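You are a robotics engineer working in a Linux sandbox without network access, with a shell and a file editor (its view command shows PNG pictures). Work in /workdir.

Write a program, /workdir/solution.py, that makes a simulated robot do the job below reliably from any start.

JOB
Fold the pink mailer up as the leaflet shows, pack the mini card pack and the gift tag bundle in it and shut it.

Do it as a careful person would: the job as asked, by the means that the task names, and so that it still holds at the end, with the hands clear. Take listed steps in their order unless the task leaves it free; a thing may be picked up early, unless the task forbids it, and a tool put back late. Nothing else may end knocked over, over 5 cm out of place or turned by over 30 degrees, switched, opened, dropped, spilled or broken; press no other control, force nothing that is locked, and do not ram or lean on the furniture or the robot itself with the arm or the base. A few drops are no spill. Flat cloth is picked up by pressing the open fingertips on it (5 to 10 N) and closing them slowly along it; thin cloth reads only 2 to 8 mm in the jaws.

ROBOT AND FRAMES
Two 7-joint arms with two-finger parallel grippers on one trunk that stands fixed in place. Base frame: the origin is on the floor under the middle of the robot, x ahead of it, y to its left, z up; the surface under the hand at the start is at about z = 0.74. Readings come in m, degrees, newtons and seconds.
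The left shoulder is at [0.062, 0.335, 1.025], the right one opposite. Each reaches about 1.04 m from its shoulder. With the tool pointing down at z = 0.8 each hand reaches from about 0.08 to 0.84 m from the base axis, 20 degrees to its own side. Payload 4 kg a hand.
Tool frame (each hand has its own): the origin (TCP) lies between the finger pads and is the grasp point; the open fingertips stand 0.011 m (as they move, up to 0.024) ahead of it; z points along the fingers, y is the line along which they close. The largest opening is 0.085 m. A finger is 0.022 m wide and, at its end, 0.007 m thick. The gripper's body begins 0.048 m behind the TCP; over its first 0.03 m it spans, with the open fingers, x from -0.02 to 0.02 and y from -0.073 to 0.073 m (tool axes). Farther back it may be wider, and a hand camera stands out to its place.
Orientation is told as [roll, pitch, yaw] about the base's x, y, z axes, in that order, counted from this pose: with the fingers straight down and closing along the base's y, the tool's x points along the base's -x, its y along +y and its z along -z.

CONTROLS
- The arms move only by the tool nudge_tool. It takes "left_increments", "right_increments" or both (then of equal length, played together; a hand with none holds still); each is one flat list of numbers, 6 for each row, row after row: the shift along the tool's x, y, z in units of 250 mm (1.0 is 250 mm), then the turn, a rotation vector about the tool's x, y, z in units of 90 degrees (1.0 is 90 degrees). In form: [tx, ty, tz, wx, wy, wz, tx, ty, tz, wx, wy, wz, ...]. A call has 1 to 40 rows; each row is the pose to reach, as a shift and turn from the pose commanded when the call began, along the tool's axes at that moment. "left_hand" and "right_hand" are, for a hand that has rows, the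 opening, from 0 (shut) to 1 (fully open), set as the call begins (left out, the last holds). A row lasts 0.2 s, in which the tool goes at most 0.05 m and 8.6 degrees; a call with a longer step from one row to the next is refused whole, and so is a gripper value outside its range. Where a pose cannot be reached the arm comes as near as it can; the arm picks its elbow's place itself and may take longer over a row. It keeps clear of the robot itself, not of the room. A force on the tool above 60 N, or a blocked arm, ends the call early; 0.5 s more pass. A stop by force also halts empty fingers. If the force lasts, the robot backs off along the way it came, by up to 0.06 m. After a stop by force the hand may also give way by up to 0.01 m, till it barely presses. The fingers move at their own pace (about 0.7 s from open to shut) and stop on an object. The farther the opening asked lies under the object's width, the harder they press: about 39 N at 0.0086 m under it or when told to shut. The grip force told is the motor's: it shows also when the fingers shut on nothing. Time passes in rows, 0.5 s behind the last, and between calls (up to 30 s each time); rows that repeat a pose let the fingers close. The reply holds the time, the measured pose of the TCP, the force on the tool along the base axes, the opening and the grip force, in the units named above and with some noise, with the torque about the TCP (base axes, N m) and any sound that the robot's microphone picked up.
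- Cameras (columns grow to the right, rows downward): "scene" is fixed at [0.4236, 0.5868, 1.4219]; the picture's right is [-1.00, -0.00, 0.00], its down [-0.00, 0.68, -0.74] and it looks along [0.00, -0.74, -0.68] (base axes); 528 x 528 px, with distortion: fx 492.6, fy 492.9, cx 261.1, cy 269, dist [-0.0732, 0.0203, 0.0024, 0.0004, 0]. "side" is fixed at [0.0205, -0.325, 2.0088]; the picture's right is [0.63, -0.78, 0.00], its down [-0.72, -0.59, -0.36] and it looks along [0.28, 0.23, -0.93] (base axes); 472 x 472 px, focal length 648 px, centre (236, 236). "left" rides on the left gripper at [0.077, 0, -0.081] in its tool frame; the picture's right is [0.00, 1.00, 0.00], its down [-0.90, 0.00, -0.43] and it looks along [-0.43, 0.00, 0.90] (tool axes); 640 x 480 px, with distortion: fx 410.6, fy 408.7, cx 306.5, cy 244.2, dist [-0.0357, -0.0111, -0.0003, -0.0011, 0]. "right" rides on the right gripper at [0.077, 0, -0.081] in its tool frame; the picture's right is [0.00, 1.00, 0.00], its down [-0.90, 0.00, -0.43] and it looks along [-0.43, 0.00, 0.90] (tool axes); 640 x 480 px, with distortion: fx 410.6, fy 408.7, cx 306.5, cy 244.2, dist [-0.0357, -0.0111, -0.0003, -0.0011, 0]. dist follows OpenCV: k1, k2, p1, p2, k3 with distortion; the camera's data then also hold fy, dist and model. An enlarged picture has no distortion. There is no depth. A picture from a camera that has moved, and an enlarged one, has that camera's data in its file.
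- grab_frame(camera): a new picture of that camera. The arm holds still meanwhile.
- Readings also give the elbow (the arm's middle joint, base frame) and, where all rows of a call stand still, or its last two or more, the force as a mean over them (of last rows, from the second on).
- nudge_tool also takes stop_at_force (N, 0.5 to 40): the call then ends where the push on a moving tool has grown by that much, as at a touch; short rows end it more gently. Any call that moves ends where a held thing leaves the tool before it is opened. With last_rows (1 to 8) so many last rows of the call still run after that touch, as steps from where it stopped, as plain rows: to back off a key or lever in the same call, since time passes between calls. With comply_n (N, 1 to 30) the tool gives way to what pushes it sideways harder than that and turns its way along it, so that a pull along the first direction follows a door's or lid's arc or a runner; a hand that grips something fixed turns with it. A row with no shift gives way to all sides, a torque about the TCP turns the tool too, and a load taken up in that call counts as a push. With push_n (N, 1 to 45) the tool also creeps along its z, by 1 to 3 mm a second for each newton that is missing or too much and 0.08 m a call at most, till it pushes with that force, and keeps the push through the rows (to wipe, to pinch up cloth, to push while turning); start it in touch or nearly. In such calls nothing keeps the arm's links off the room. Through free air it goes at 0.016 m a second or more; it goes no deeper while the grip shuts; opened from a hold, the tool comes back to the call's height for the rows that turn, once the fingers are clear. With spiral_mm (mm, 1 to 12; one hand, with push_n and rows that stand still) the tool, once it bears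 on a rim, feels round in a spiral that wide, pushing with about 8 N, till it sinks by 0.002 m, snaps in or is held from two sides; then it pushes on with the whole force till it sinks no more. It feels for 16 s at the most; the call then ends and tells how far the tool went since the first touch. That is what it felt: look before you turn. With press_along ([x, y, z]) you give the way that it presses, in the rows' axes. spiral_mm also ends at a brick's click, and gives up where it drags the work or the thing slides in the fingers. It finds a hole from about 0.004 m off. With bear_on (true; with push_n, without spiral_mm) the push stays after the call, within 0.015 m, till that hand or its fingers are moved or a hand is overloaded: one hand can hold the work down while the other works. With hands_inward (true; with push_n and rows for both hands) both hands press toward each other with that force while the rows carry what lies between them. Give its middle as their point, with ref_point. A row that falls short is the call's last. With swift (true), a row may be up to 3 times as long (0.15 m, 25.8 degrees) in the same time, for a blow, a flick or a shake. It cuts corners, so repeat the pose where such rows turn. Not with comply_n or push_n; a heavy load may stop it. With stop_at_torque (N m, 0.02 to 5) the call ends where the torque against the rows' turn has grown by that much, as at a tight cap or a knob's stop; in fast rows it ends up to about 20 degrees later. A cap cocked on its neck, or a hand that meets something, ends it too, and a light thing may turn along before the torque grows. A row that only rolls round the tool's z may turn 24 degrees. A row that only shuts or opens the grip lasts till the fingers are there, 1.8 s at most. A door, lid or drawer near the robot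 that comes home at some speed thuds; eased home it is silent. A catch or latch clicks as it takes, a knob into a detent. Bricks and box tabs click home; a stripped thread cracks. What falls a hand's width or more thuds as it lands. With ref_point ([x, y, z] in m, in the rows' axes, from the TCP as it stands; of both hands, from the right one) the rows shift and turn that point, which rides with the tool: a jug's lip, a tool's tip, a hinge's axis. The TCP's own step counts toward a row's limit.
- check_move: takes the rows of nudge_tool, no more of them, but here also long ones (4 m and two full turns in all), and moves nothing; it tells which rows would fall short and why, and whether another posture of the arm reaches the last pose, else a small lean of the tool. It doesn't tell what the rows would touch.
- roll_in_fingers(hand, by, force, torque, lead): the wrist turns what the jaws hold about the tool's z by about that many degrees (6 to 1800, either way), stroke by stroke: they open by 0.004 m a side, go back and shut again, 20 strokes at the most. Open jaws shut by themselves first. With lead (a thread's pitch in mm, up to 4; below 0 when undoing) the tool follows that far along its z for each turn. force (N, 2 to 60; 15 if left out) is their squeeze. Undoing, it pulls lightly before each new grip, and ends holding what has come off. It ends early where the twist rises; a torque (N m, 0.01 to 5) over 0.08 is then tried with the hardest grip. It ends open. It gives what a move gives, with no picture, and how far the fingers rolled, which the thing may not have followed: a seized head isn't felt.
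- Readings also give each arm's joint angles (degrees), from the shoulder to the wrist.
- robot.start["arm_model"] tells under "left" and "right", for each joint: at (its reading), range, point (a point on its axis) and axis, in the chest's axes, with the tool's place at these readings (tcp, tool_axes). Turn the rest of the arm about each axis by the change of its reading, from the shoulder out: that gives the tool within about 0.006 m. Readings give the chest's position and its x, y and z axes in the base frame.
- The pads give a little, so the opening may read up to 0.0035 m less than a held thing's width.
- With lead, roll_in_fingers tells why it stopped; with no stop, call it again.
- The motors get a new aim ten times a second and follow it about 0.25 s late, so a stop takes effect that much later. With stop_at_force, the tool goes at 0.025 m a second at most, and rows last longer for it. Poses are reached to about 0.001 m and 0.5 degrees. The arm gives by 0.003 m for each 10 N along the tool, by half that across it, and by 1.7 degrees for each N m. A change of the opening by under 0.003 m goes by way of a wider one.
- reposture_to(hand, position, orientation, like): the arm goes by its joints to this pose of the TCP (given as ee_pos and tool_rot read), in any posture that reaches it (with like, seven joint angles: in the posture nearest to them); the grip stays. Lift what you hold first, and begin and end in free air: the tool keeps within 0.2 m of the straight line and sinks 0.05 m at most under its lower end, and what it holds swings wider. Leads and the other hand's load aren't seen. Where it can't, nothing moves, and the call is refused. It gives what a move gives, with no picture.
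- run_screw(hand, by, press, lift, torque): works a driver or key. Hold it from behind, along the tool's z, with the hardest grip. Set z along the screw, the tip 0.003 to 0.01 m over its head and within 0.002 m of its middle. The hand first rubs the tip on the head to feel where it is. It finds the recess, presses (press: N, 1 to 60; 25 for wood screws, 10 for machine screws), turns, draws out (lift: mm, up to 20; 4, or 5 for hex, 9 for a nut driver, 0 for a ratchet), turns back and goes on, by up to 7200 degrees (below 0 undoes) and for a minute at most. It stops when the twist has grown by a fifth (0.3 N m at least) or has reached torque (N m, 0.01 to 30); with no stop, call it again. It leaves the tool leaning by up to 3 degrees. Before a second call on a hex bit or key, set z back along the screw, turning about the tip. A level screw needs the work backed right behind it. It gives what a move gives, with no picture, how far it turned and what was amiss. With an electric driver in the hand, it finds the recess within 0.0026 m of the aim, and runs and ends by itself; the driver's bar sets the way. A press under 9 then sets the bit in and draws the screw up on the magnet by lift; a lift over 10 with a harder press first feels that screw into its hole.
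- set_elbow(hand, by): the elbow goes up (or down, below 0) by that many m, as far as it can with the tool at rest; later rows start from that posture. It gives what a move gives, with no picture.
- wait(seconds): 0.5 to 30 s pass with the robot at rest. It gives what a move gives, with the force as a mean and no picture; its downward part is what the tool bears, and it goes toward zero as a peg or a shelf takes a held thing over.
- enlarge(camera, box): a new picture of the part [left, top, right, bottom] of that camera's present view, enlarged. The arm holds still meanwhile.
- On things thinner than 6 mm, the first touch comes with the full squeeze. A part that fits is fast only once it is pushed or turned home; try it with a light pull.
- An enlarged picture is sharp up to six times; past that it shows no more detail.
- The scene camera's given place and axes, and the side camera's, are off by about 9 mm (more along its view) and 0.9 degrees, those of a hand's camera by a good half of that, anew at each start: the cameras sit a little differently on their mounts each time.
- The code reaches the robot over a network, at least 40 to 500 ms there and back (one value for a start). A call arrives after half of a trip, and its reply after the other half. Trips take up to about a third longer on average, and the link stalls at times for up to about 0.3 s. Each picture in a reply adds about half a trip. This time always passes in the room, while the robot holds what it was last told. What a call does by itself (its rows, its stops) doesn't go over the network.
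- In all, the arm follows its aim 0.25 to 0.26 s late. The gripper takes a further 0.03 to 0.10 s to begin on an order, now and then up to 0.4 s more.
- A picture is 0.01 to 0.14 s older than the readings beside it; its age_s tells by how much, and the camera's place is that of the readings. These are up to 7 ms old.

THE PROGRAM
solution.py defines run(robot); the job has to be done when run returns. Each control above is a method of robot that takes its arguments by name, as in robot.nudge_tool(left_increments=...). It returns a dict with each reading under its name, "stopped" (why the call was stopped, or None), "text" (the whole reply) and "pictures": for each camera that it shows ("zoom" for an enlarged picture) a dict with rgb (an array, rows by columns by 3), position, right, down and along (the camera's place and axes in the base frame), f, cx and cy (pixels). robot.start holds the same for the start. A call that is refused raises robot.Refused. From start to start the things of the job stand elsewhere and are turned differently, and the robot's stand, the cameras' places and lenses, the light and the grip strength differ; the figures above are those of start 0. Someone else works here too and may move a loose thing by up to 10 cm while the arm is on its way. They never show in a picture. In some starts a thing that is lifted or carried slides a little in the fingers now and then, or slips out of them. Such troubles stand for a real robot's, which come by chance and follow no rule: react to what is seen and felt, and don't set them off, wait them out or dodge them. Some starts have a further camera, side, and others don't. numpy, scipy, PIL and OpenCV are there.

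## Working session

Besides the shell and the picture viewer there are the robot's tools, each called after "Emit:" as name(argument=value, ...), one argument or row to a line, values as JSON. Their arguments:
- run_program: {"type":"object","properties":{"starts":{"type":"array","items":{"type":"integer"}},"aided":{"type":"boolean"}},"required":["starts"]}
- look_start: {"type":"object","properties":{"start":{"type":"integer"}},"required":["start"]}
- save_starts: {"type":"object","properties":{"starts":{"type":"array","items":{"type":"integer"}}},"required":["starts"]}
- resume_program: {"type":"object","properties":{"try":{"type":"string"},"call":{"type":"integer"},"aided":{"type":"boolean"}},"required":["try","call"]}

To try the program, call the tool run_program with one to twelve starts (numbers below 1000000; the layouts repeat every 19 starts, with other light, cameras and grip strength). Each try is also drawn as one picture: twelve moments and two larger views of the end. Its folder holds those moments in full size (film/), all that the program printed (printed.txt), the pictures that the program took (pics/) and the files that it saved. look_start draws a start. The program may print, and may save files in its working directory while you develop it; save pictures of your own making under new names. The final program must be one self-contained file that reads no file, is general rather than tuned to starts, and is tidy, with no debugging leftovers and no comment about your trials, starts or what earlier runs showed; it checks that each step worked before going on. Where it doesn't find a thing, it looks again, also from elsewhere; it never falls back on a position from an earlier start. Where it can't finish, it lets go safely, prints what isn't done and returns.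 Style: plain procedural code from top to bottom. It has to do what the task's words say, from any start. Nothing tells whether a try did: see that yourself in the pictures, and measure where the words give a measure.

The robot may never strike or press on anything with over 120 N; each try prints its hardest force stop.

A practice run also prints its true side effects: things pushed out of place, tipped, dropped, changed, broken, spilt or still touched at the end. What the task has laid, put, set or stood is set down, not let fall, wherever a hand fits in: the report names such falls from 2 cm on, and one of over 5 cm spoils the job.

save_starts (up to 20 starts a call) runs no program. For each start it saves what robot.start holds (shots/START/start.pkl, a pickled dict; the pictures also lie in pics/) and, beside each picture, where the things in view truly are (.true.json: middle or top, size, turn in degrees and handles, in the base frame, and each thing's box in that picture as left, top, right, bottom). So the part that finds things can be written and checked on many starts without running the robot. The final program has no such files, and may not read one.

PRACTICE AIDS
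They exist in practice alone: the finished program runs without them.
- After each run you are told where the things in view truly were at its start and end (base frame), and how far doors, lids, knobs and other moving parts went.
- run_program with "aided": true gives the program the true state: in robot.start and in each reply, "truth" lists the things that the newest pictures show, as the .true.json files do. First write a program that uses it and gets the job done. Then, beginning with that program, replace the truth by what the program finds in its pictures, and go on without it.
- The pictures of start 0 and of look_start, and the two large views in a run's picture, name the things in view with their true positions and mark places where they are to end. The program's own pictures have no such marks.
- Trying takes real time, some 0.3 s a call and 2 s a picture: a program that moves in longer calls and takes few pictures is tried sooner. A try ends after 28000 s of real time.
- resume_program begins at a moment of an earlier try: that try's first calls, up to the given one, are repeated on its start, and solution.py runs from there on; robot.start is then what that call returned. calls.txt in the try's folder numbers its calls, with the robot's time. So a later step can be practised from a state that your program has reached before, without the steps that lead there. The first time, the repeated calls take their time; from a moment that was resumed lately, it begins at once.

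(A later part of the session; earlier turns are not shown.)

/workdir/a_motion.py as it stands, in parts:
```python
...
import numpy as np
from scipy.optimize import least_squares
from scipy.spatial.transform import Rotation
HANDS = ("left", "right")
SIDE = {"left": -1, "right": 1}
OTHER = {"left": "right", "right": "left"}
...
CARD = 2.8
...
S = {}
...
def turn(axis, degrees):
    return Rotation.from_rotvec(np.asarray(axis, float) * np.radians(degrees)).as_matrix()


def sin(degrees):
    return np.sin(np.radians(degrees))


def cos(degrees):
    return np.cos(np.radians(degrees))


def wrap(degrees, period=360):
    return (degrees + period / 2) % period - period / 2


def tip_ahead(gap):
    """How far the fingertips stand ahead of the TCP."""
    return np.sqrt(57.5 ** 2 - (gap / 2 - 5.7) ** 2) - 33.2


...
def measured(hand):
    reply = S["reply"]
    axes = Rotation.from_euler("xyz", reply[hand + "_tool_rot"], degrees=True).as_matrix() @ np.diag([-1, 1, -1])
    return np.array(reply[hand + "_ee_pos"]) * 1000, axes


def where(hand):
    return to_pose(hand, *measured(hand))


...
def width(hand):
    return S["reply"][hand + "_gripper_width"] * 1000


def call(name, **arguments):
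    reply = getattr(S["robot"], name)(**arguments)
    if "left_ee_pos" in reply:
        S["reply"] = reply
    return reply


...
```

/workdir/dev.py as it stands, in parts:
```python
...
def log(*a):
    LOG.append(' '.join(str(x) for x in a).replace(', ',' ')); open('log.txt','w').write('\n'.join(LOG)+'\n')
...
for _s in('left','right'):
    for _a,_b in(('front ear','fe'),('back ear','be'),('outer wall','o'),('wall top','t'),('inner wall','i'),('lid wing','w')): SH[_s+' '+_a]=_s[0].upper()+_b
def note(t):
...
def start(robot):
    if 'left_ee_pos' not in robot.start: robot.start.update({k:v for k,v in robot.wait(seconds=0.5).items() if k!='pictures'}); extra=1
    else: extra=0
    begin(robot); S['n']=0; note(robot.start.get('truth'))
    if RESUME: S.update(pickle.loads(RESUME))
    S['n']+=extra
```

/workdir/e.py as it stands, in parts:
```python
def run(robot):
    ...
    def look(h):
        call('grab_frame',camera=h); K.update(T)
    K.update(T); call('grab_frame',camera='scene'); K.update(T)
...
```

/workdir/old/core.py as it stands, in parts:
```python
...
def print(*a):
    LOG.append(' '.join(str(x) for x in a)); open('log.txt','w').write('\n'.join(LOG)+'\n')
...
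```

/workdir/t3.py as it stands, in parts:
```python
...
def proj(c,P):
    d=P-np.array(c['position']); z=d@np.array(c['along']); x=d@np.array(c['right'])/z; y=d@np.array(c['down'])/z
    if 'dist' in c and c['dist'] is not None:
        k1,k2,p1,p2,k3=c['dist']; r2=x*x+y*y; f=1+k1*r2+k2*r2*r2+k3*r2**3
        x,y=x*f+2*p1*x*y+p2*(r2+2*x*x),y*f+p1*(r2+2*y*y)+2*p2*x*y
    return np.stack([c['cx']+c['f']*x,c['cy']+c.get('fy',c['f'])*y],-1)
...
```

```bash
cd /workdir && cat > b_vision.py <<'E'


# ---------------------------------------------------------------- the mailer's shape

def oblong(u0, u1, v0, v1):
    return [(u0, v0), (u1, v0), (u1, v1), (u0, v1)]


EAR = [(0, 3), (46, 3), (50, 6), (50, 41), (25, 55.2), (0, 57)]
WING = [(0, 2.8), (10.8, 4.6), (22.8, 11.7), (35.6, 24.6), (50, 46.6), (50, 80.6), (0, 98.4)]
TUCK = [(0, -72.5), (37, -72.5), (46.6, -66.2), (53, -56.4), (53, 56.4), (46.6, 66.2), (37, 72.5), (0, 72.5)]
FLAPS = [("front", "base", (0, -54), (0, -1), oblong(0, 58.9, -85, 85)),
         ("back", "base", (0, 54), (0, 1), oblong(0, 59, -85, 85)),
         ("lid", "back", (59, 0), (1, 0), oblong(0, 104.5, -77, 77)),
         ("tuck", "lid", (104.5, 0), (1, 0), TUCK)]
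for name, sign in SIDE.items():
    FLAPS += [(name + " front ear", "front", (0, 85 * sign), (0, sign), EAR),
              (name + " back ear", "back", (0, 85 * sign), (0, sign), EAR),
              (name + " wing", "lid", (0, 77 * sign), (0, sign), WING),
              (name + " outer", "base", (88.3 * sign, 0), (sign, 0), oblong(0, 59.1, -55.3, 55.3)),
              (name + " top", name + " outer", (59.1, 0), (1, 0), oblong(0, 6.6, -51.6, 51.6)),
              (name + " inner", name + " top", (6.6, 0), (1, 0), [(0, -51.6), (57.3, -48.3), (57.3, 48.3), (0, 51.6)])]


def panels(box, folds):
    """Origin, axes and outline of each panel in the base frame; box is x, y, z and yaw."""
    placed = {"base": (box[:3] + W * CARD / 2, turn(W, box[3]), np.array(oblong(-88.3, 88.3, -54, 54)))}
    for name, parent, hinge, outward, outline in FLAPS:
        origin, axes, _ = placed[parent]
        outward, angle = np.array([*outward, 0.0]), folds.get(name, 0)
        own = np.array([outward * cos(angle) + W * sin(angle), np.abs(outward[[1, 0, 2]]),
                        W * cos(angle) - outward * sin(angle)]).T
        placed[name] = origin + axes[:, :2] @ hinge, axes @ own, np.array(outline, float)
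    return placed


def corners(panel):
    origin, axes, outline = panel
    return origin + outline @ axes[:, :2].T


# ---------------------------------------------------------------- seeing

def camera(view, mount=None):
    """Place and axes of the camera that took a view, with the error of its mount taken out."""
    mount = S["mount"][view["hand"]] if mount is None else mount
    return view["place"] + view["axes"] @ mount[:3], view["axes"] @ turn(mount[3:], 1)


def project(view, points, mount=None):
    place, axes = camera(view, mount)
    rays = (points - place) @ axes
    return rays[..., :2] / np.maximum(rays[..., 2:], 5) * view["focal"] + view["centre"]


def sample(image, pixels, outside=0):
    """The image's values at these pixels."""
    flat = pixels.reshape(-1, 2)
    values = map_coordinates(image, [flat[:, 1], flat[:, 0]], order=1, cval=outside, output=float)
    return values.reshape(pixels.shape[:-1])


def hand_parts(hand):
    """Corner points of the fingers and the body of a hand, in the base frame."""
    half, ahead = max(width(hand), 0) / 2, tip_ahead(max(width(hand), 0))
    finger = [(12, half, 0), (12, half + 14, 0), (15, half - 3, 45), (15, half + 32, 45), (21, 0, 95), (21, 70, 95)]
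    parts = [[(s * x, t * y, h) for x, y, h in finger for s in (-1, 1)] for t in (-1, 1)]
    parts.append([(x, y, h) for x in (-57, 100) for y in (-48, 48) for h in (90, 330)])
    tcp, axes = measured(hand)
    return [tcp + (np.array(part) * [1, 1, -1] + W * ahead) @ axes.T for part in parts]


def make_view(hand, picture, parts):
    focal, centre = np.array([picture["f"], picture.get("fy", picture["f"])]), np.array([picture["cx"], picture["cy"]])
    lens = np.array([[focal[0], 0, centre[0]], [0, focal[1], centre[1]], [0, 0, 1]])
    rgb = cv2.undistort(np.asarray(picture["rgb"], np.float32), lens, np.asarray(picture.get("dist", np.zeros(5)), float))
    view = {"hand": hand, "focal": focal, "centre": centre, "rgb": rgb, "place": np.array(picture["position"]) * 1000,
            "axes": np.array([picture["right"], picture["down"], picture["along"]]).T}
    soft = cv2.GaussianBlur(rgb, (0, 0), 1.2)
    hidden = np.zeros(rgb.shape[:2], np.uint8)
    place, axes = camera(view)
    for part in parts:
        part = part[(part - place) @ axes[:, 2] > 15]
        if len(part) > 2:
            cv2.fillConvexPoly(hidden, cv2.convexHull(project(view, part).astype(np.int32)), 1)
    view["seen"] = (cv2.dilate(hidden, np.ones((13, 13))) == 0) & (soft.max(axis=2) > 32)
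    view["card"] = np.where(np.log(soft + 12) @ [1, -2, 1] > 0.16, 1, -1).astype(np.float32) * view["seen"]
    view["tint"] = cv2.GaussianBlur(rgb, (0, 0), 0.8) @ np.float32([1, -1.5, 0.5])
    return view


def look(hand):
    picture = call("grab_frame", camera=hand)["pictures"][hand]
    return make_view(hand, picture, hand_parts(hand)[:2] + hand_parts(OTHER[hand]))


def silhouette(view, placed):
    mask = np.zeros(view["seen"].shape, np.uint8)
    for panel in placed.values():
        points = np.vstack([corners(panel) + panel[1][:, 2] * side * CARD / 2 for side in (-1, 1)])
        cv2.fillConvexPoly(mask, cv2.convexHull(np.round(project(view, points) * 16).astype(np.int32)), 1, shift=4)
    return mask


def search_box(views, box, folds, reach, swing):
    """The place near the given one at which the mailer's panels cover the most pink."""
    points = []
    for origin, axes, outline in panels(np.zeros(4), folds).values():
        grid = np.mgrid[-84:110:14, -77:110:14].reshape(2, -1).T.astype(float)
        inside = [cv2.pointPolygonTest(outline.astype(np.float32), tuple(point), False) > 0 for point in grid]
        points.append(origin + grid[inside] @ axes[:, :2].T)
    points = np.vstack(points)
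    pivot = np.r_[points[:, :2].mean(axis=0), 0]
    centre, yaw = box[:3] + turn(W, box[3]) @ pivot, box[3]
    for stride, notch, spots in ((16, 6, points[::3]), (4, 1.5, points)):
        shifts = np.mgrid[-reach:reach + 1:stride, -reach:reach + 1:stride, 0:1].reshape(3, -1).T
        best = (-np.inf,)
        for angle in yaw + np.arange(-swing, swing + 0.1, notch):
            moved = centre + shifts[:, None] + (spots - pivot) @ turn(W, angle).T
            votes = np.array([sample(view["card"], project(view, moved)) for view in views])
            score = (votes.sum(axis=0) / np.maximum(np.abs(votes).sum(axis=0), 1)).sum(axis=1)
            best = max(best, (score.max(), angle, score.argmax()))
        centre, yaw, reach, swing = centre + shifts[best[2]], best[1], 12, 6
    return np.r_[centre - turn(W, yaw) @ pivot, wrap(yaw)]


def find_edges(view, placed, names, span):
    """Where the picture shows the free edges of these panels: panel, point on it, pixel and its normal."""
    mask, place, found = silhouette(view, placed).astype(np.float32), camera(view)[0], []
    offsets = np.arange(-span - 3, span + 3.1, 0.5)
    for name in names:
        origin, axes, outline = placed[name]
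        points, tangents = [], []
        for a, b in zip(outline, np.roll(outline, -1, axis=0)):
            length = np.linalg.norm(b - a)
            for along in np.arange(3, length - 2, 4):
                points.append([*(a + (b - a) * along / length), np.sign((place - origin) @ axes[:, 2]) * CARD / 2])
                tangents.append([*(b - a) / length, 0])
        points = np.array(points)
        pixels = project(view, origin + points @ axes.T)
        normals = (project(view, origin + (points + tangents) @ axes.T) - pixels)[:, ::-1] * [1, -1]
        normals /= np.linalg.norm(normals, axis=1, keepdims=True) + 1e-9
        normals *= np.sign(((pixels - project(view, corners(placed[name]).mean(axis=0))) * normals).sum(axis=1))[:, None]
        lines = pixels[:, None] + offsets[:, None] * normals[:, None]
        card, tint = sample(view["card"], lines), sample(view["tint"], lines)
        usable = (sample(mask, lines[:, offsets >= 4], 1).max(axis=1) == 0) & (np.abs(card[:, [0, -1]]).min(axis=1) == 1)
        fall = (tint[:, :-2] - tint[:, 2:]) * (card[:, :-2] != 0) * (card[:, 2:] != 0)
        crossing = np.zeros(fall.shape, bool)
        crossing[:, 5:-5] = (card[:, :-12] > 0) & (card[:, 12:] < 0)
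        for i in np.flatnonzero(usable & crossing.any(axis=1)):
            k = np.argmax(fall[i] * crossing[i] / (1 + (offsets[1:-1] / span) ** 2))
            weights = np.maximum(fall[i, k - 2:k + 3] - fall[i, k] / 2, 1e-6)
            found.append((name, points[i], pixels[i] + normals[i] * np.average(offsets[k - 1:k + 4], weights=weights), normals[i]))
    return found


def fit_box(views, box, folds, free=(), skip=(), mounts=(), spans=(14, 8, 4, 3)):
    """Fit the mailer's place, the free folds and the named camera mounts to the edges in the views."""
    names = [name for name in panels(box, folds) if name not in skip]
    first = np.r_[box[[0, 1, 3]], [folds.get(name, 0) for name in free], np.ravel([S["mount"][hand] for hand in mounts])]
    prior = np.r_[first[:3 + len(free)], np.zeros(6 * len(mounts))]
    slack = np.r_[30, 30, 15, [15] * len(free), [2, 2, 2, 0.2, 0.2, 0.2] * len(mounts)]

    def unpack(x):
        for i, hand in enumerate(mounts):
            S["mount"][hand] = x[3 + len(free) + 6 * i:][:6].copy()
        return np.array([x[0], x[1], box[2], x[2]]), {**folds, **dict(zip(free, x[3:]))}

    def misses(x):
        placed = panels(*unpack(x))
        result = []
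        for view, (index, points, pixels, normals) in edges:
            origins, axes = (np.array([placed[name][i] for name in names])[index] for i in (0, 1))
            result.append(((project(view, origins + np.einsum("nij,nj->ni", axes, points)) - pixels) * normals).sum(axis=1))
        return np.concatenate(result + [(x - prior) / slack])

    x, count = first, 0
    for span in spans:
        placed = panels(*unpack(x))
        edges = [(view, find_edges(view, placed, names, span)) for view in views]
        edges = [(view, [np.array(column) for column in zip(*[(names.index(e[0]), *e[1:]) for e in found])])
                 for view, found in edges if found]
        if not edges:
            return *unpack(first), 0
        fit = least_squares(misses, x, loss="cauchy", f_scale=span / 5, x_scale=slack, max_nfev=15)
        x, count = fit.x, int((np.abs(fit.fun[:-len(x)]) < 1.5).sum())
    return *unpack(x), count
E
sed -i 's/^from scipy.optimize import least_squares/from scipy.ndimage import map_coordinates\nfrom scipy.optimize import least_squares/' a_motion.py
cat > off.py <<'E'
# offline helpers: exec the program parts, rebuild views from a run's folder
import glob,json,pickle,time
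exec(''.join(open(f).read() for f in sorted(glob.glob('/workdir/[a-d]_*.py'))))
np.set_printoptions(suppress=True,linewidth=200,precision=2)
def load(f):
    c=json.load(open(f[:-4]+'.json')); c['rgb']=cv2.imread(f)[...,::-1]; return c
def setup(t):
    S['reply']={}
    for h in HANDS:
        p,R=t['tool'][h]; S['reply'][h+'_ee_pos']=p/1000; S['reply'][h+'_tool_rot']=Rotation.from_matrix(R@np.diag([-1,1,-1])).as_euler('xyz',degrees=True); S['reply'][h+'_gripper_width']=t['gap'][h]/1000
def views_of(d,only=None):
    tr={t['n']:t for t in pickle.load(open(d+'/trace.pkl','rb'))}; out={}
    for f in sorted(glob.glob(d+'/pics/*.png')):
        n,h=f.split('/')[-1][:-4].split('_'); n=int(n)
        if h in HANDS and n in tr and (only is None or n in only): setup(tr[n]); out[n]=make_view(h,load(f),hand_parts(h)[:2]+hand_parts(OTHER[h])); out[n]['t']=tr[n]
    return out
def draw(view,box,folds,edges=True,skip=()):
    im=view['rgb'][...,::-1].clip(0,255).astype('u1').copy(); im[~view['seen']]=im[~view['seen']]//2+np.uint8([60,0,0])
    P=panels(box,folds)
    for p in P.values(): cv2.polylines(im,[(project(view,corners(p))*16).astype('i4')],True,(0,255,255),1,cv2.LINE_AA,4)
    if edges:
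        for e in find_edges(view,P,[n for n in P if n not in skip],3): cv2.circle(im,tuple((e[2]*16).astype(int).tolist()),20,(255,0,0),-1,cv2.LINE_AA,4)
    return im
def tile(ims,n=3,f='v/a.png',s=1):
    ims=[cv2.resize(i,None,fx=s,fy=s,interpolation=cv2.INTER_AREA) for i in ims]; ims=ims+[ims[0]*0]*(-len(ims)%n); cv2.imwrite(f,np.vstack([np.hstack(ims[i:i+n]) for i in range(0,len(ims),n)]))
def truebox(K):
    P={'right inner wall':(183.1,0),'left inner wall':(-183.1,0),'right outer wall':(118,0),'left outer wall':(-118,0),'right wall top':(151,0),'left wall top':(-151,0),'back wall':(0,83.5),'lid':(0,165.4),'tuck flap':(0,243.6),'left back ear':(-108.6,82.1),'right back ear':(108.6,82.1),'pink mailer':(0,0),'left lid wing':(-98.6,166),'right lid wing':(98.6,166)}
    a=np.array([P[k] for k in P if k in K])@[1,1j]; b=np.array([K[k]['centre'][:2] for k in P if k in K])@[1000,1000j]
    e=((b-b.mean())*np.conj(a-a.mean())).sum(); e/=abs(e); o=b.mean()-e*a.mean(); return np.array([o.real,o.imag,740,np.degrees(np.angle(e))])
E
cat > t9.py <<'E'
exec(open('off.py').read())
for s in (1,12,15,25,29):
    d=f'runs/045_start{s}'; S['mount']={h:np.zeros(6) for h in HANDS}; vs=views_of(d); K=pickle.load(open(d+'/K.pkl','rb')); tb=truebox(K); L=list(vs.values())
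    t=time.time(); b=search_box(L[:2],np.array([470,80,740,0.]),{},240,177); t1=time.time()-t
    print(s,'truth',tb,'coarse',b-tb,round(t1,1))
    b,f,n=fit_box(L[:2],b,{}); print('   nocal',b-tb,n)
    t=time.time(); b,f,n=fit_box(L,b,{},mounts=HANDS,spans=(30,20,10,5,3,3)); print('   cal',b-tb,n,S['mount'],round(time.time()-t,1))
    for k,v in vs.items():
        t=time.time(); b1,f,n=fit_box([v],b+[4,-3,0,1.5],{}); print('      ',k,v['hand'],(b1-tb)[[0,1,3]],n,round(time.time()-t,1),end='')
    print()
    pickle.dump(S['mount'],open(d+'/mount.pkl','wb'))
    if s==15: tile([draw(v,b,{}) for v in L[:9]],s=0.9)
E
python3 t9.py
```

```text
1 truth [ 524.04  318.96  740.   -173.06] coarse [-7.15 -5.49  0.   -0.94] 0.9
   nocal [-6.75 -3.35  0.   -0.16] 277
   cal [ 1.13  0.23  0.   -0.08] 1267 {'left': array([-1.62,  6.45,  5.24, -0.06,  0.66,  0.14]), 'right': array([ 5.  , -4.11,  3.82, -0.98, -0.52,  0.28])} 1.2
       3 left [ 0.79  0.19 -0.08] 285 0.1       4 right [-0.26  0.09  0.32] 34 0.1       8 left [ 1.69  0.78 -0.1 ] 148 0.1       10 left [ 1.44  0.07 -0.08] 202 0.1       12 left [ 1.53  0.29 -0.1 ] 208 0.1       15 left [ 0.87  0.21 -0.11] 86 0.1       20 right [ 0.09  0.26 -0.16] 154 0.1       22 right [ 1.31 -0.03 -0.14] 167 0.1
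12 truth [ 477.4    77.87  740.   -143.55] coarse [ 3.88  2.53  0.   -0.45] 0.9
   nocal [ 1.46  2.59  0.   -0.72] 216
   cal [-0.33  0.39  0.    0.04] 1257 {'left': array([-1.07,  0.54,  3.88,  0.84, -0.61, -0.63]), 'right': array([ 0.88, -0.09,  2.53, -0.1 , -0.11,  0.13])} 1.2
       3 left [-0.47  0.59  0.05] 200 0.1       4 right [-0.63 -0.06  0.01] 155 0.1       8 left [-0.35  0.34  0.04] 133 0.1       10 left [-0.57  0.26  0.07] 108 0.1       13 left [-0.55  0.56  0.04] 220 0.1       16 left [-0.72  0.84  0.06] 26 0.1       21 right [-0.18  0.3   0.01] 216 0.1       23 right [1.13 1.27 0.03] 237 0.1
15 truth [ 471.58   24.06  740.   -122.61] coarse [ 1.43 -0.57  0.   -0.39] 0.9
   nocal [ 0.42 -1.34  0.   -0.34] 223
   cal [0.01 0.57 0.   0.06] 1550 {'left': array([-4.06, -4.12,  0.39,  0.02,  0.01,  0.27]), 'right': array([ 1.03, -1.7 , -3.38, -0.37, -0.12, -0.25])} 1.2
       3 left [-0.44  0.75  0.06] 147 0.1       4 right [-0.55 -0.12  0.02] 182 0.1       8 left [0.16 0.6  0.08] 242 0.1       10 left [-0.19  0.57  0.08] 244 0.1       12 left [0.24 0.41 0.1 ] 254 0.1       15 left [ 4.01 -2.43  1.56] 0 0.0       20 right [ 0.31  0.91 -0.01] 234 0.1       22 right [-0.04  0.53  0.09] 250 0.1
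25 truth [567.17  45.53 740.   147.56] coarse [ 1.45 -7.67  0.   -0.56] 0.9
   nocal [ 0.8  -8.38  0.   -0.54] 183
   cal [-0.7   0.27  0.    0.09] 1303 {'left': array([ 6.69, -0.99, -4.84,  0.22,  0.24, -0.32]), 'right': array([ 2.65, -0.48,  9.5 , -0.51, -0.45, -0.11])} 1.2
       3 left [-0.9   0.2   0.03] 161 0.1       4 right [-0.53  0.1   0.07] 185 0.1       8 left [-0.78 -0.39  0.09] 85 0.1       10 left [-0.63 -0.02  0.07] 117 0.1       13 left [-0.92  0.11  0.1 ] 249 0.1       16 left [-0.3   0.1   0.06] 48 0.1       21 right [0.17 0.31 0.1 ] 202 0.1       23 right [-1.37  1.04  0.12] 246 0.1
29 truth [323.75 105.02 740.   -95.88] coarse [ 1.65  4.96  0.   -0.12] 0.9
   nocal [-4.27  2.67  0.   -0.56] 231
   cal [1.27 0.46 0.   0.06] 1517 {'left': array([-2.31,  1.66, -0.24, -0.33,  0.23, -0.52]), 'right': array([-3.4 , -2.89, -2.95, -0.29, -0.54,  0.33])} 1.2
       3 left [1.13 0.2  0.04] 220 0.1       4 right [ 0.83 -0.15  0.11] 111 0.1       8 left [1.11 0.01 0.05] 215 0.1       10 left [1.38 0.79 0.08] 236 0.1       13 left [1.26 0.89 0.07] 248 0.1       15 left [1.13 0.22 0.07] 30 0.1       21 right [1.49 0.46 0.03] 252 0.1       23 right [1.44 0.76 0.03] 245 0.1
```

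View /workdir/v/a.png

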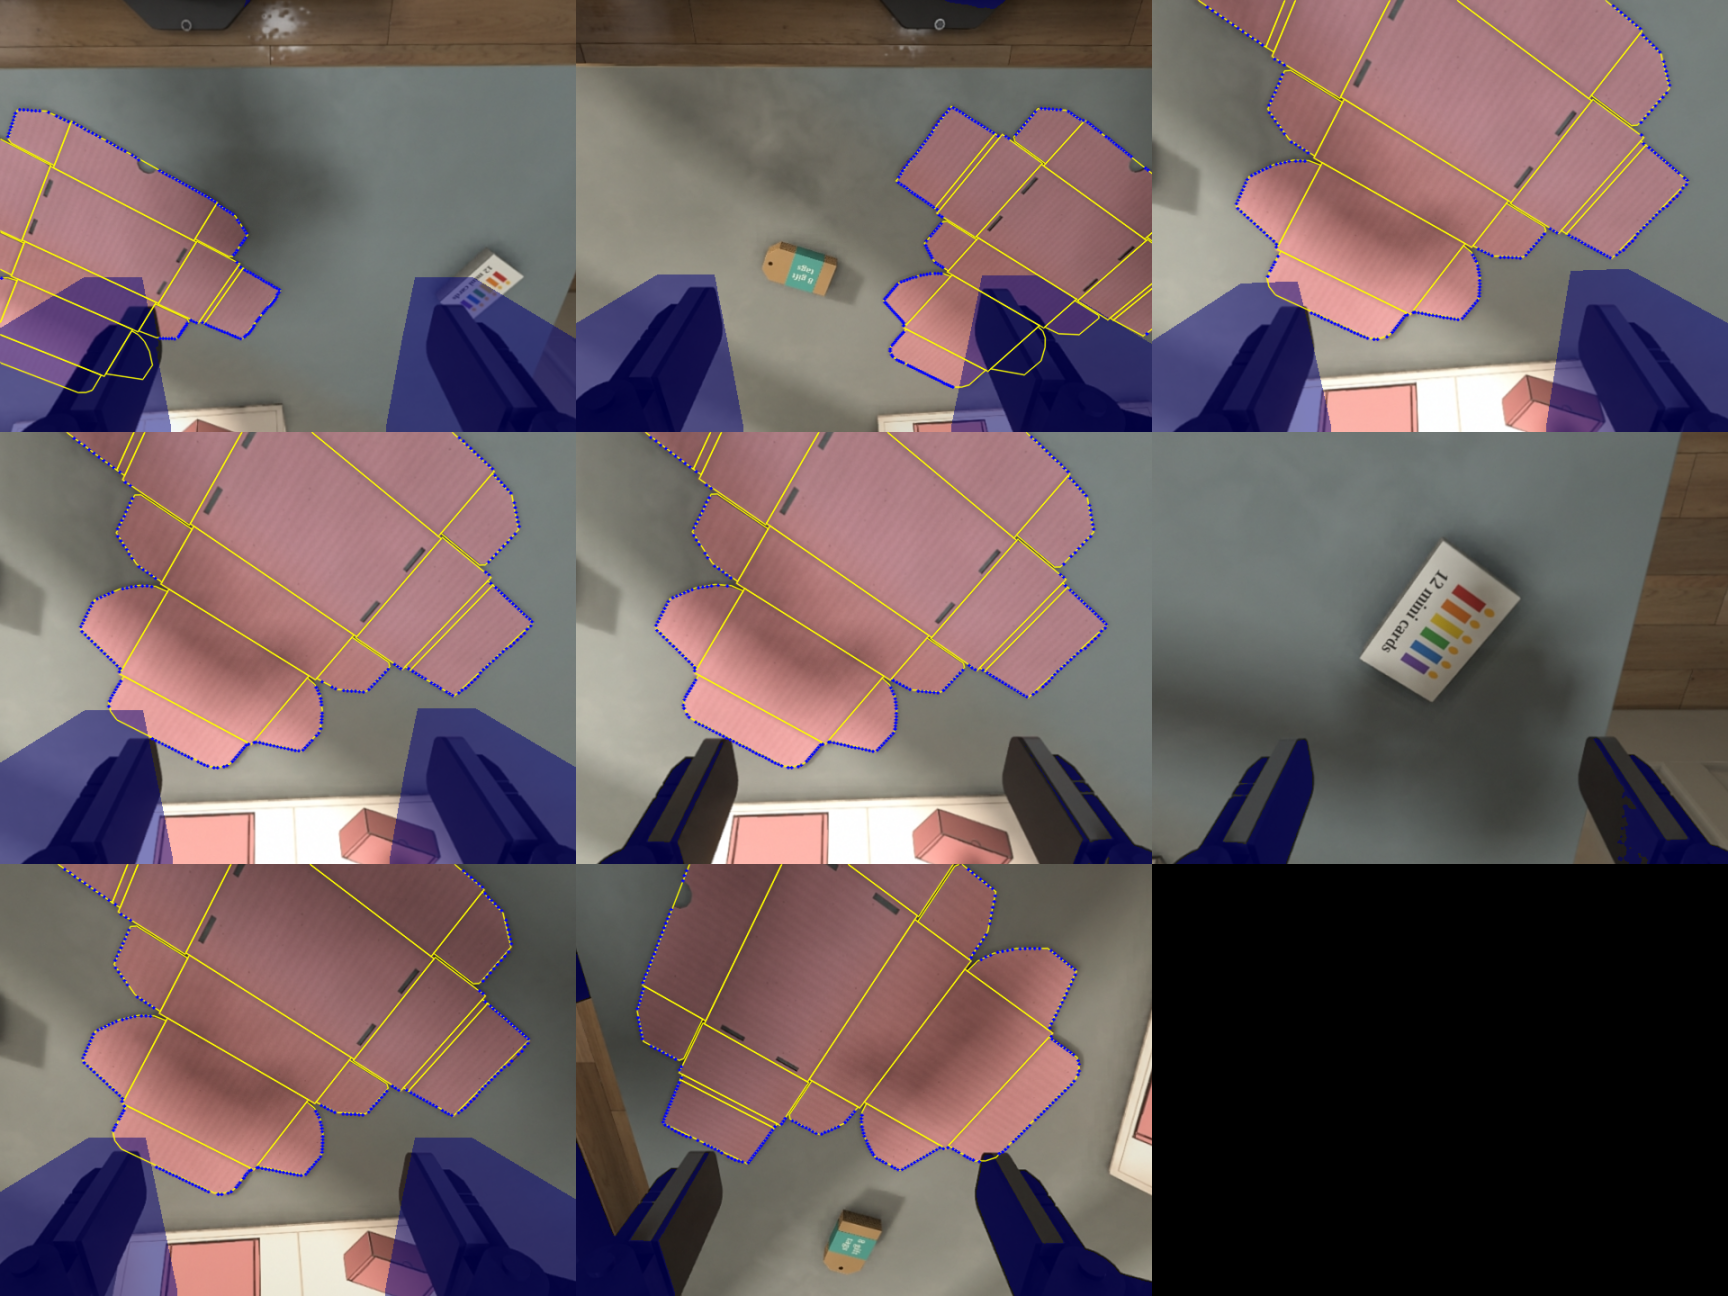

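```bash
cd /workdir && cut -c1-110 runs/045_start15/calls.txt; cat runs/045_start15/log.txt | cut -c1-330
```

```text
1 0.1 s grab_frame
2 2.7 s nudge_tool
3 2.8 s grab_frame
4 3.0 s grab_frame
5 4.5 s nudge_tool
6 7.0 s nudge_tool
7 7.1 s grab_frame
8 8.3 s nudge_tool
9 8.5 s grab_frame
10 9.4 s nudge_tool
11 9.5 s grab_frame
12 12.6 s nudge_tool
13 12.8 s grab_frame
14 14.7 s nudge_tool
15 15.5 s nudge_tool
16 18.5 s nudge_tool
17 18.6 s grab_frame
18 21.5 s nudge_tool
19 21.7 s grab_frame
20 25.3 s nudge_tool
21 25.5 s grab_frame
22 32.0 s nudge_tool
23 32.1 s grab_frame
24 33.8 s nudge_tool
   ! 8 ['left hand out of reach approached as far as the arm can: row 1 (row 1: joint 6 7 at its end (1 is at the shoulder); short by 0.002 m and 6.0 degrees)']
   ! 10 ['left hand out of reach approached as far as the arm can: row 1 (row 1: joint 6 7 at its end (1 is at the shoulder); short by 0.002 m and 8.0 degrees)']
```

```bash
cd /workdir && python3 - <<'E'
s=open('off.py').read()
a=s.index('def views_of'); b=s.index('def draw')
s=s[:a]+'''def views_of(d,only=None):
    tr={t['n']:t for t in pickle.load(open(d+'/trace.pkl','rb'))}; out={}
    ns=[int(l.split()[0]) for l in open(d+'/calls.txt') if 'grab_frame' in l or 'enlarge' in l]
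    fs=[f for f in sorted(glob.glob(d+'/pics/*.png'),key=lambda f:int(f.split('/')[-1].split('_')[0])) if '/000_' not in f]
    for n,f in zip(ns[::-1],fs[::-1]):
        h=f.split('/')[-1][:-4].split('_')[1]
        if h in HANDS and n in tr and (only is None or n in only):
            setup(tr[n])
            if tr[n].get('mount'): S['mount']=dict(tr[n]['mount'])
            out[n]=make_view(h,load(f),hand_parts(h)[:2]+hand_parts(OTHER[h])); out[n]['t']=tr[n]
    return dict(sorted(out.items()))
'''+s[b:]
open('off.py','w').write(s)
E
python3 t9.py | grep -v "^      "
cat > t10.py <<'E'
exec(open('off.py').read())
ims=[]
for s in (1,12,15,25,29):
    d=f'runs/045_start{s}'; S['mount']=pickle.load(open(d+'/mount.pkl','rb')); L=list(views_of(d).values()); K=pickle.load(open(d+'/K.pkl','rb'))
    for v,k in ((L[5],'mini card pack'),(L[9],'gift tag bundle')):
        t=K[k]; g=np.stack(np.meshgrid(np.arange(-60,60,.25),np.arange(40,-40,-.25),[0]),-1)[:,:,0]
        q=project(v,g@turn(W,t['yaw']).T+[t['centre'][0]*1000,t['centre'][1]*1000,758]).astype('f4')
        im=cv2.remap(v['rgb'][...,::-1],q[...,0],q[...,1],1).clip(0,255).astype('u1')
        for x in range(-60,60,10): im[::4,(x+60)*4]=(0,0,255) if x==0 else (0,0,0)
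        for y in range(-30,40,10): im[(40-y)*4,::4]=(0,0,255) if y==0 else (0,0,0)
        ims.append(im)
tile(ims,4)
E
python3 t10.py
```

```text
1 truth [ 524.04  318.96  740.   -173.06] coarse [-7.15 -5.49  0.   -0.94] 0.9
   nocal [-6.75 -3.35  0.   -0.16] 277
   cal [ 0.72 -0.58  0.   -0.15] 1476 {'left': array([-2.72,  5.94,  5.44, -0.06,  0.7 ,  0.25]), 'right': array([ 2.51, -0.07,  5.  , -0.36, -0.28,  0.4 ])} 1.4
12 truth [ 477.4    77.87  740.   -143.55] coarse [ 3.88  2.53  0.   -0.45] 0.9
   nocal [ 1.46  2.59  0.   -0.72] 216
   cal [0.07 0.13 0.   0.09] 1714 {'left': array([-1.18,  0.15,  3.97,  0.78, -0.62, -0.72]), 'right': array([-0.7 ,  1.83,  2.84,  0.04,  0.03,  0.09])} 1.5
15 truth [ 471.58   24.06  740.   -122.61] coarse [ 1.43 -0.57  0.   -0.39] 0.8
   nocal [ 0.42 -1.34  0.   -0.34] 223
   cal [-0.06  0.69  0.    0.05] 1758 {'left': array([-3.89, -4.22,  0.35,  0.02,  0.01,  0.28]), 'right': array([ 1.85, -1.37, -3.65, -0.3 , -0.23, -0.27])} 1.5
25 truth [567.17  45.53 740.   147.56] coarse [ 1.45 -7.67  0.   -0.56] 0.9
   nocal [ 0.8  -8.38  0.   -0.54] 183
   cal [-0.53  0.72  0.    0.09] 1763 {'left': array([ 6.47, -0.46, -4.59,  0.26,  0.29, -0.35]), 'right': array([ 4.2 , -1.04,  9.3 , -0.58, -0.54, -0.11])} 1.7
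29 truth [323.75 105.02 740.   -95.88] coarse [ 1.65  4.96  0.   -0.12] 0.9
   nocal [-4.27  2.67  0.   -0.56] 231
   cal [1.47 0.49 0.   0.04] 1851 {'left': array([-2.31,  1.9 , -0.13, -0.32,  0.23, -0.51]), 'right': array([-2.88, -2.35, -2.96, -0.24, -0.59,  0.35])} 1.6
```

View /workdir/v/a.png

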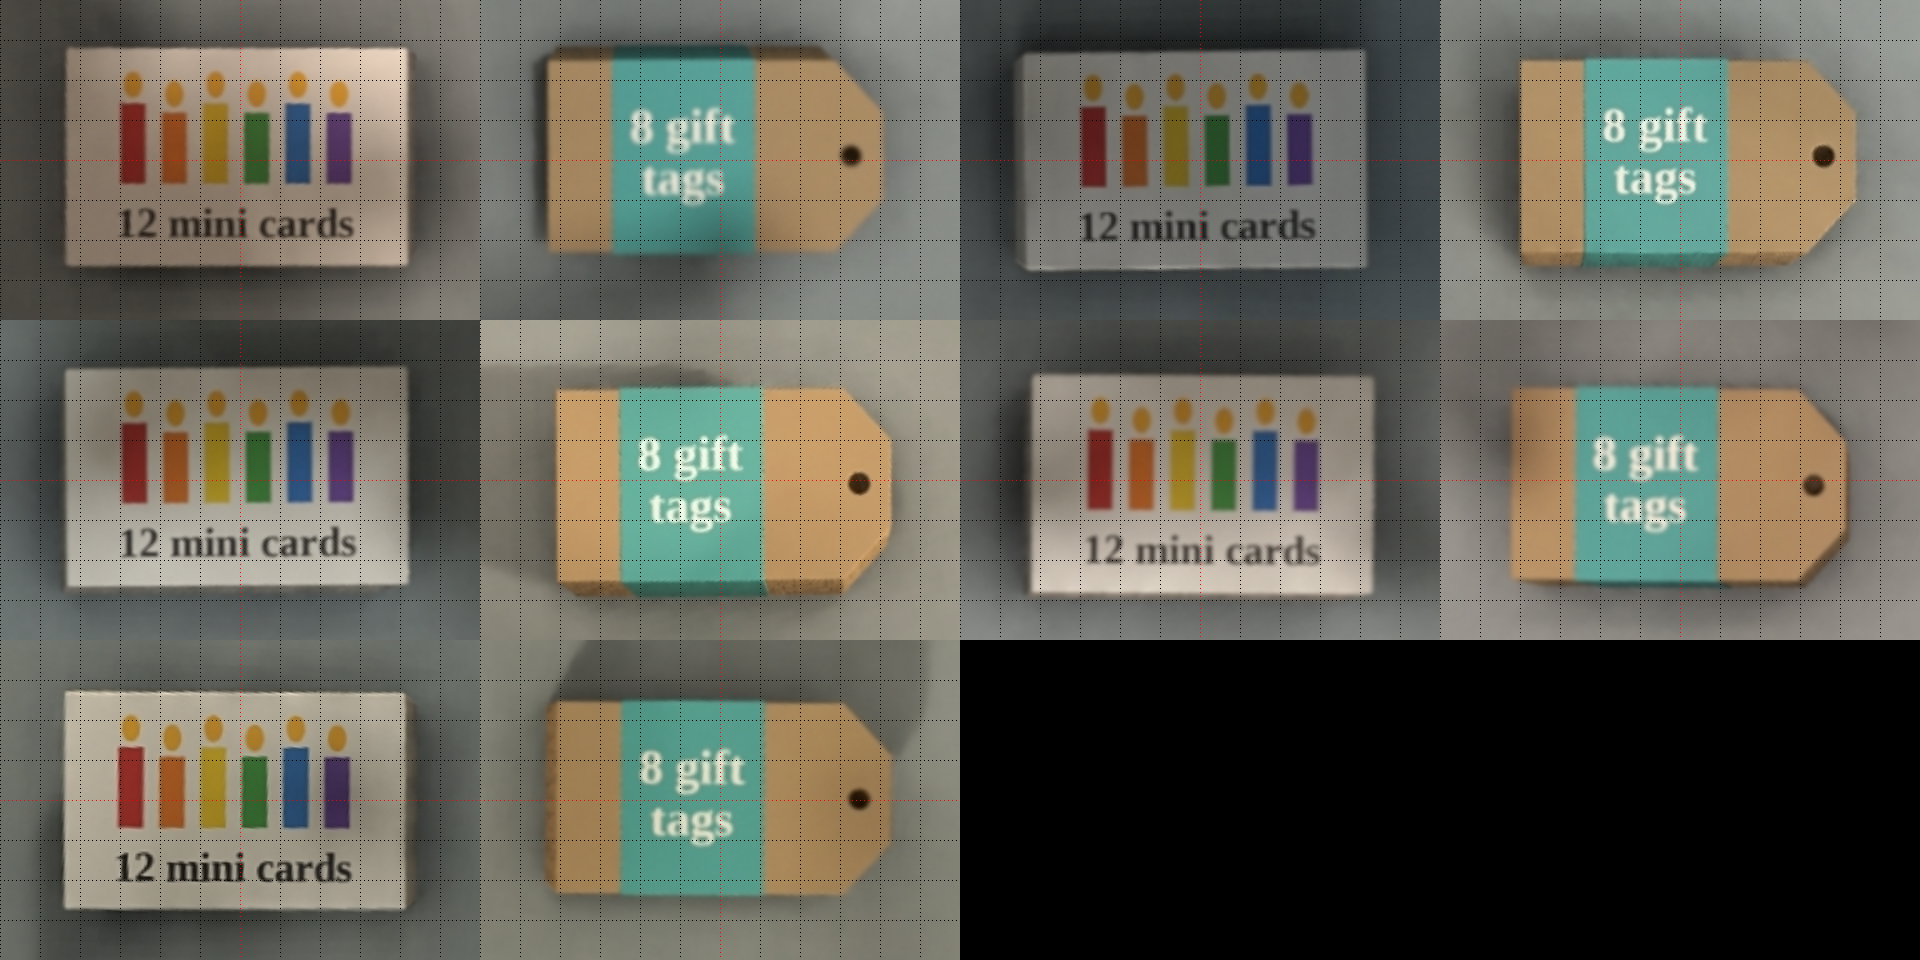

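```bash
cd /workdir && cat >> t10.py <<'E'
for i,im in enumerate(ims):
    L=np.log(im[...,::-1].astype(float)+12); c=np.stack([L[...,0]-L[...,1],L[...,2]-L[...,1]],-1)
    g=lambda x,y: np.median(c[int((40-y-3)*4):int((40-y+3)*4),int((x+60-1.5)*4):int((x+60+1.5)*4)].reshape(-1,2),0)
    if i%2==0: print('pack',[(g(x,2)-g(-36,0)).round(2).tolist() for x in (-26,-15.6,-5.2,5.2,15.6,26)],(g(-36,0)-g(-55,0)).round(2))
    else: print('bundle',[(g(x,y)-g(52,0)).round(2).tolist() for x,y in ((-34,0),(-8,19),(22,0))],g(52,0))
E
python3 t10.py
```

```text
pack [[0.88, 0.01], [0.51, -0.59], [0.14, -0.97], [-0.56, -0.5], [-0.55, 0.47], [0.25, 0.63]] [ 0.08 -0.06]
bundle [[0.21, -0.27], [-0.52, -0.02], [0.2, -0.27]] [-0.02 -0.03]
pack [[0.91, 0.03], [0.51, -0.56], [0.13, -0.94], [-0.57, -0.5], [-0.56, 0.48], [0.24, 0.63]] [ 0.07 -0.04]
bundle [[0.21, -0.27], [-0.48, -0.02], [0.2, -0.26]] [-0.02 -0.04]
pack [[0.92, -0.03], [0.52, -0.66], [0.14, -1.08], [-0.58, -0.56], [-0.54, 0.46], [0.27, 0.62]] [ 0.08 -0.06]
bundle [[0.2, -0.27], [-0.51, -0.01], [0.19, -0.27]] [ 0.03 -0.1 ]
pack [[0.92, -0.02], [0.5, -0.64], [0.12, -0.99], [-0.58, -0.54], [-0.53, 0.47], [0.26, 0.63]] [ 0.07 -0.06]
bundle [[0.2, -0.28], [-0.53, -0.02], [0.19, -0.28]] [ 0.04 -0.04]
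pack [[0.97, -0.01], [0.52, -0.64], [0.13, -1.03], [-0.59, -0.53], [-0.52, 0.44], [0.24, 0.6]] [ 0.07 -0.04]
bundle [[0.2, -0.29], [-0.55, -0.02], [0.2, -0.29]] [ 0.01 -0.09]
```

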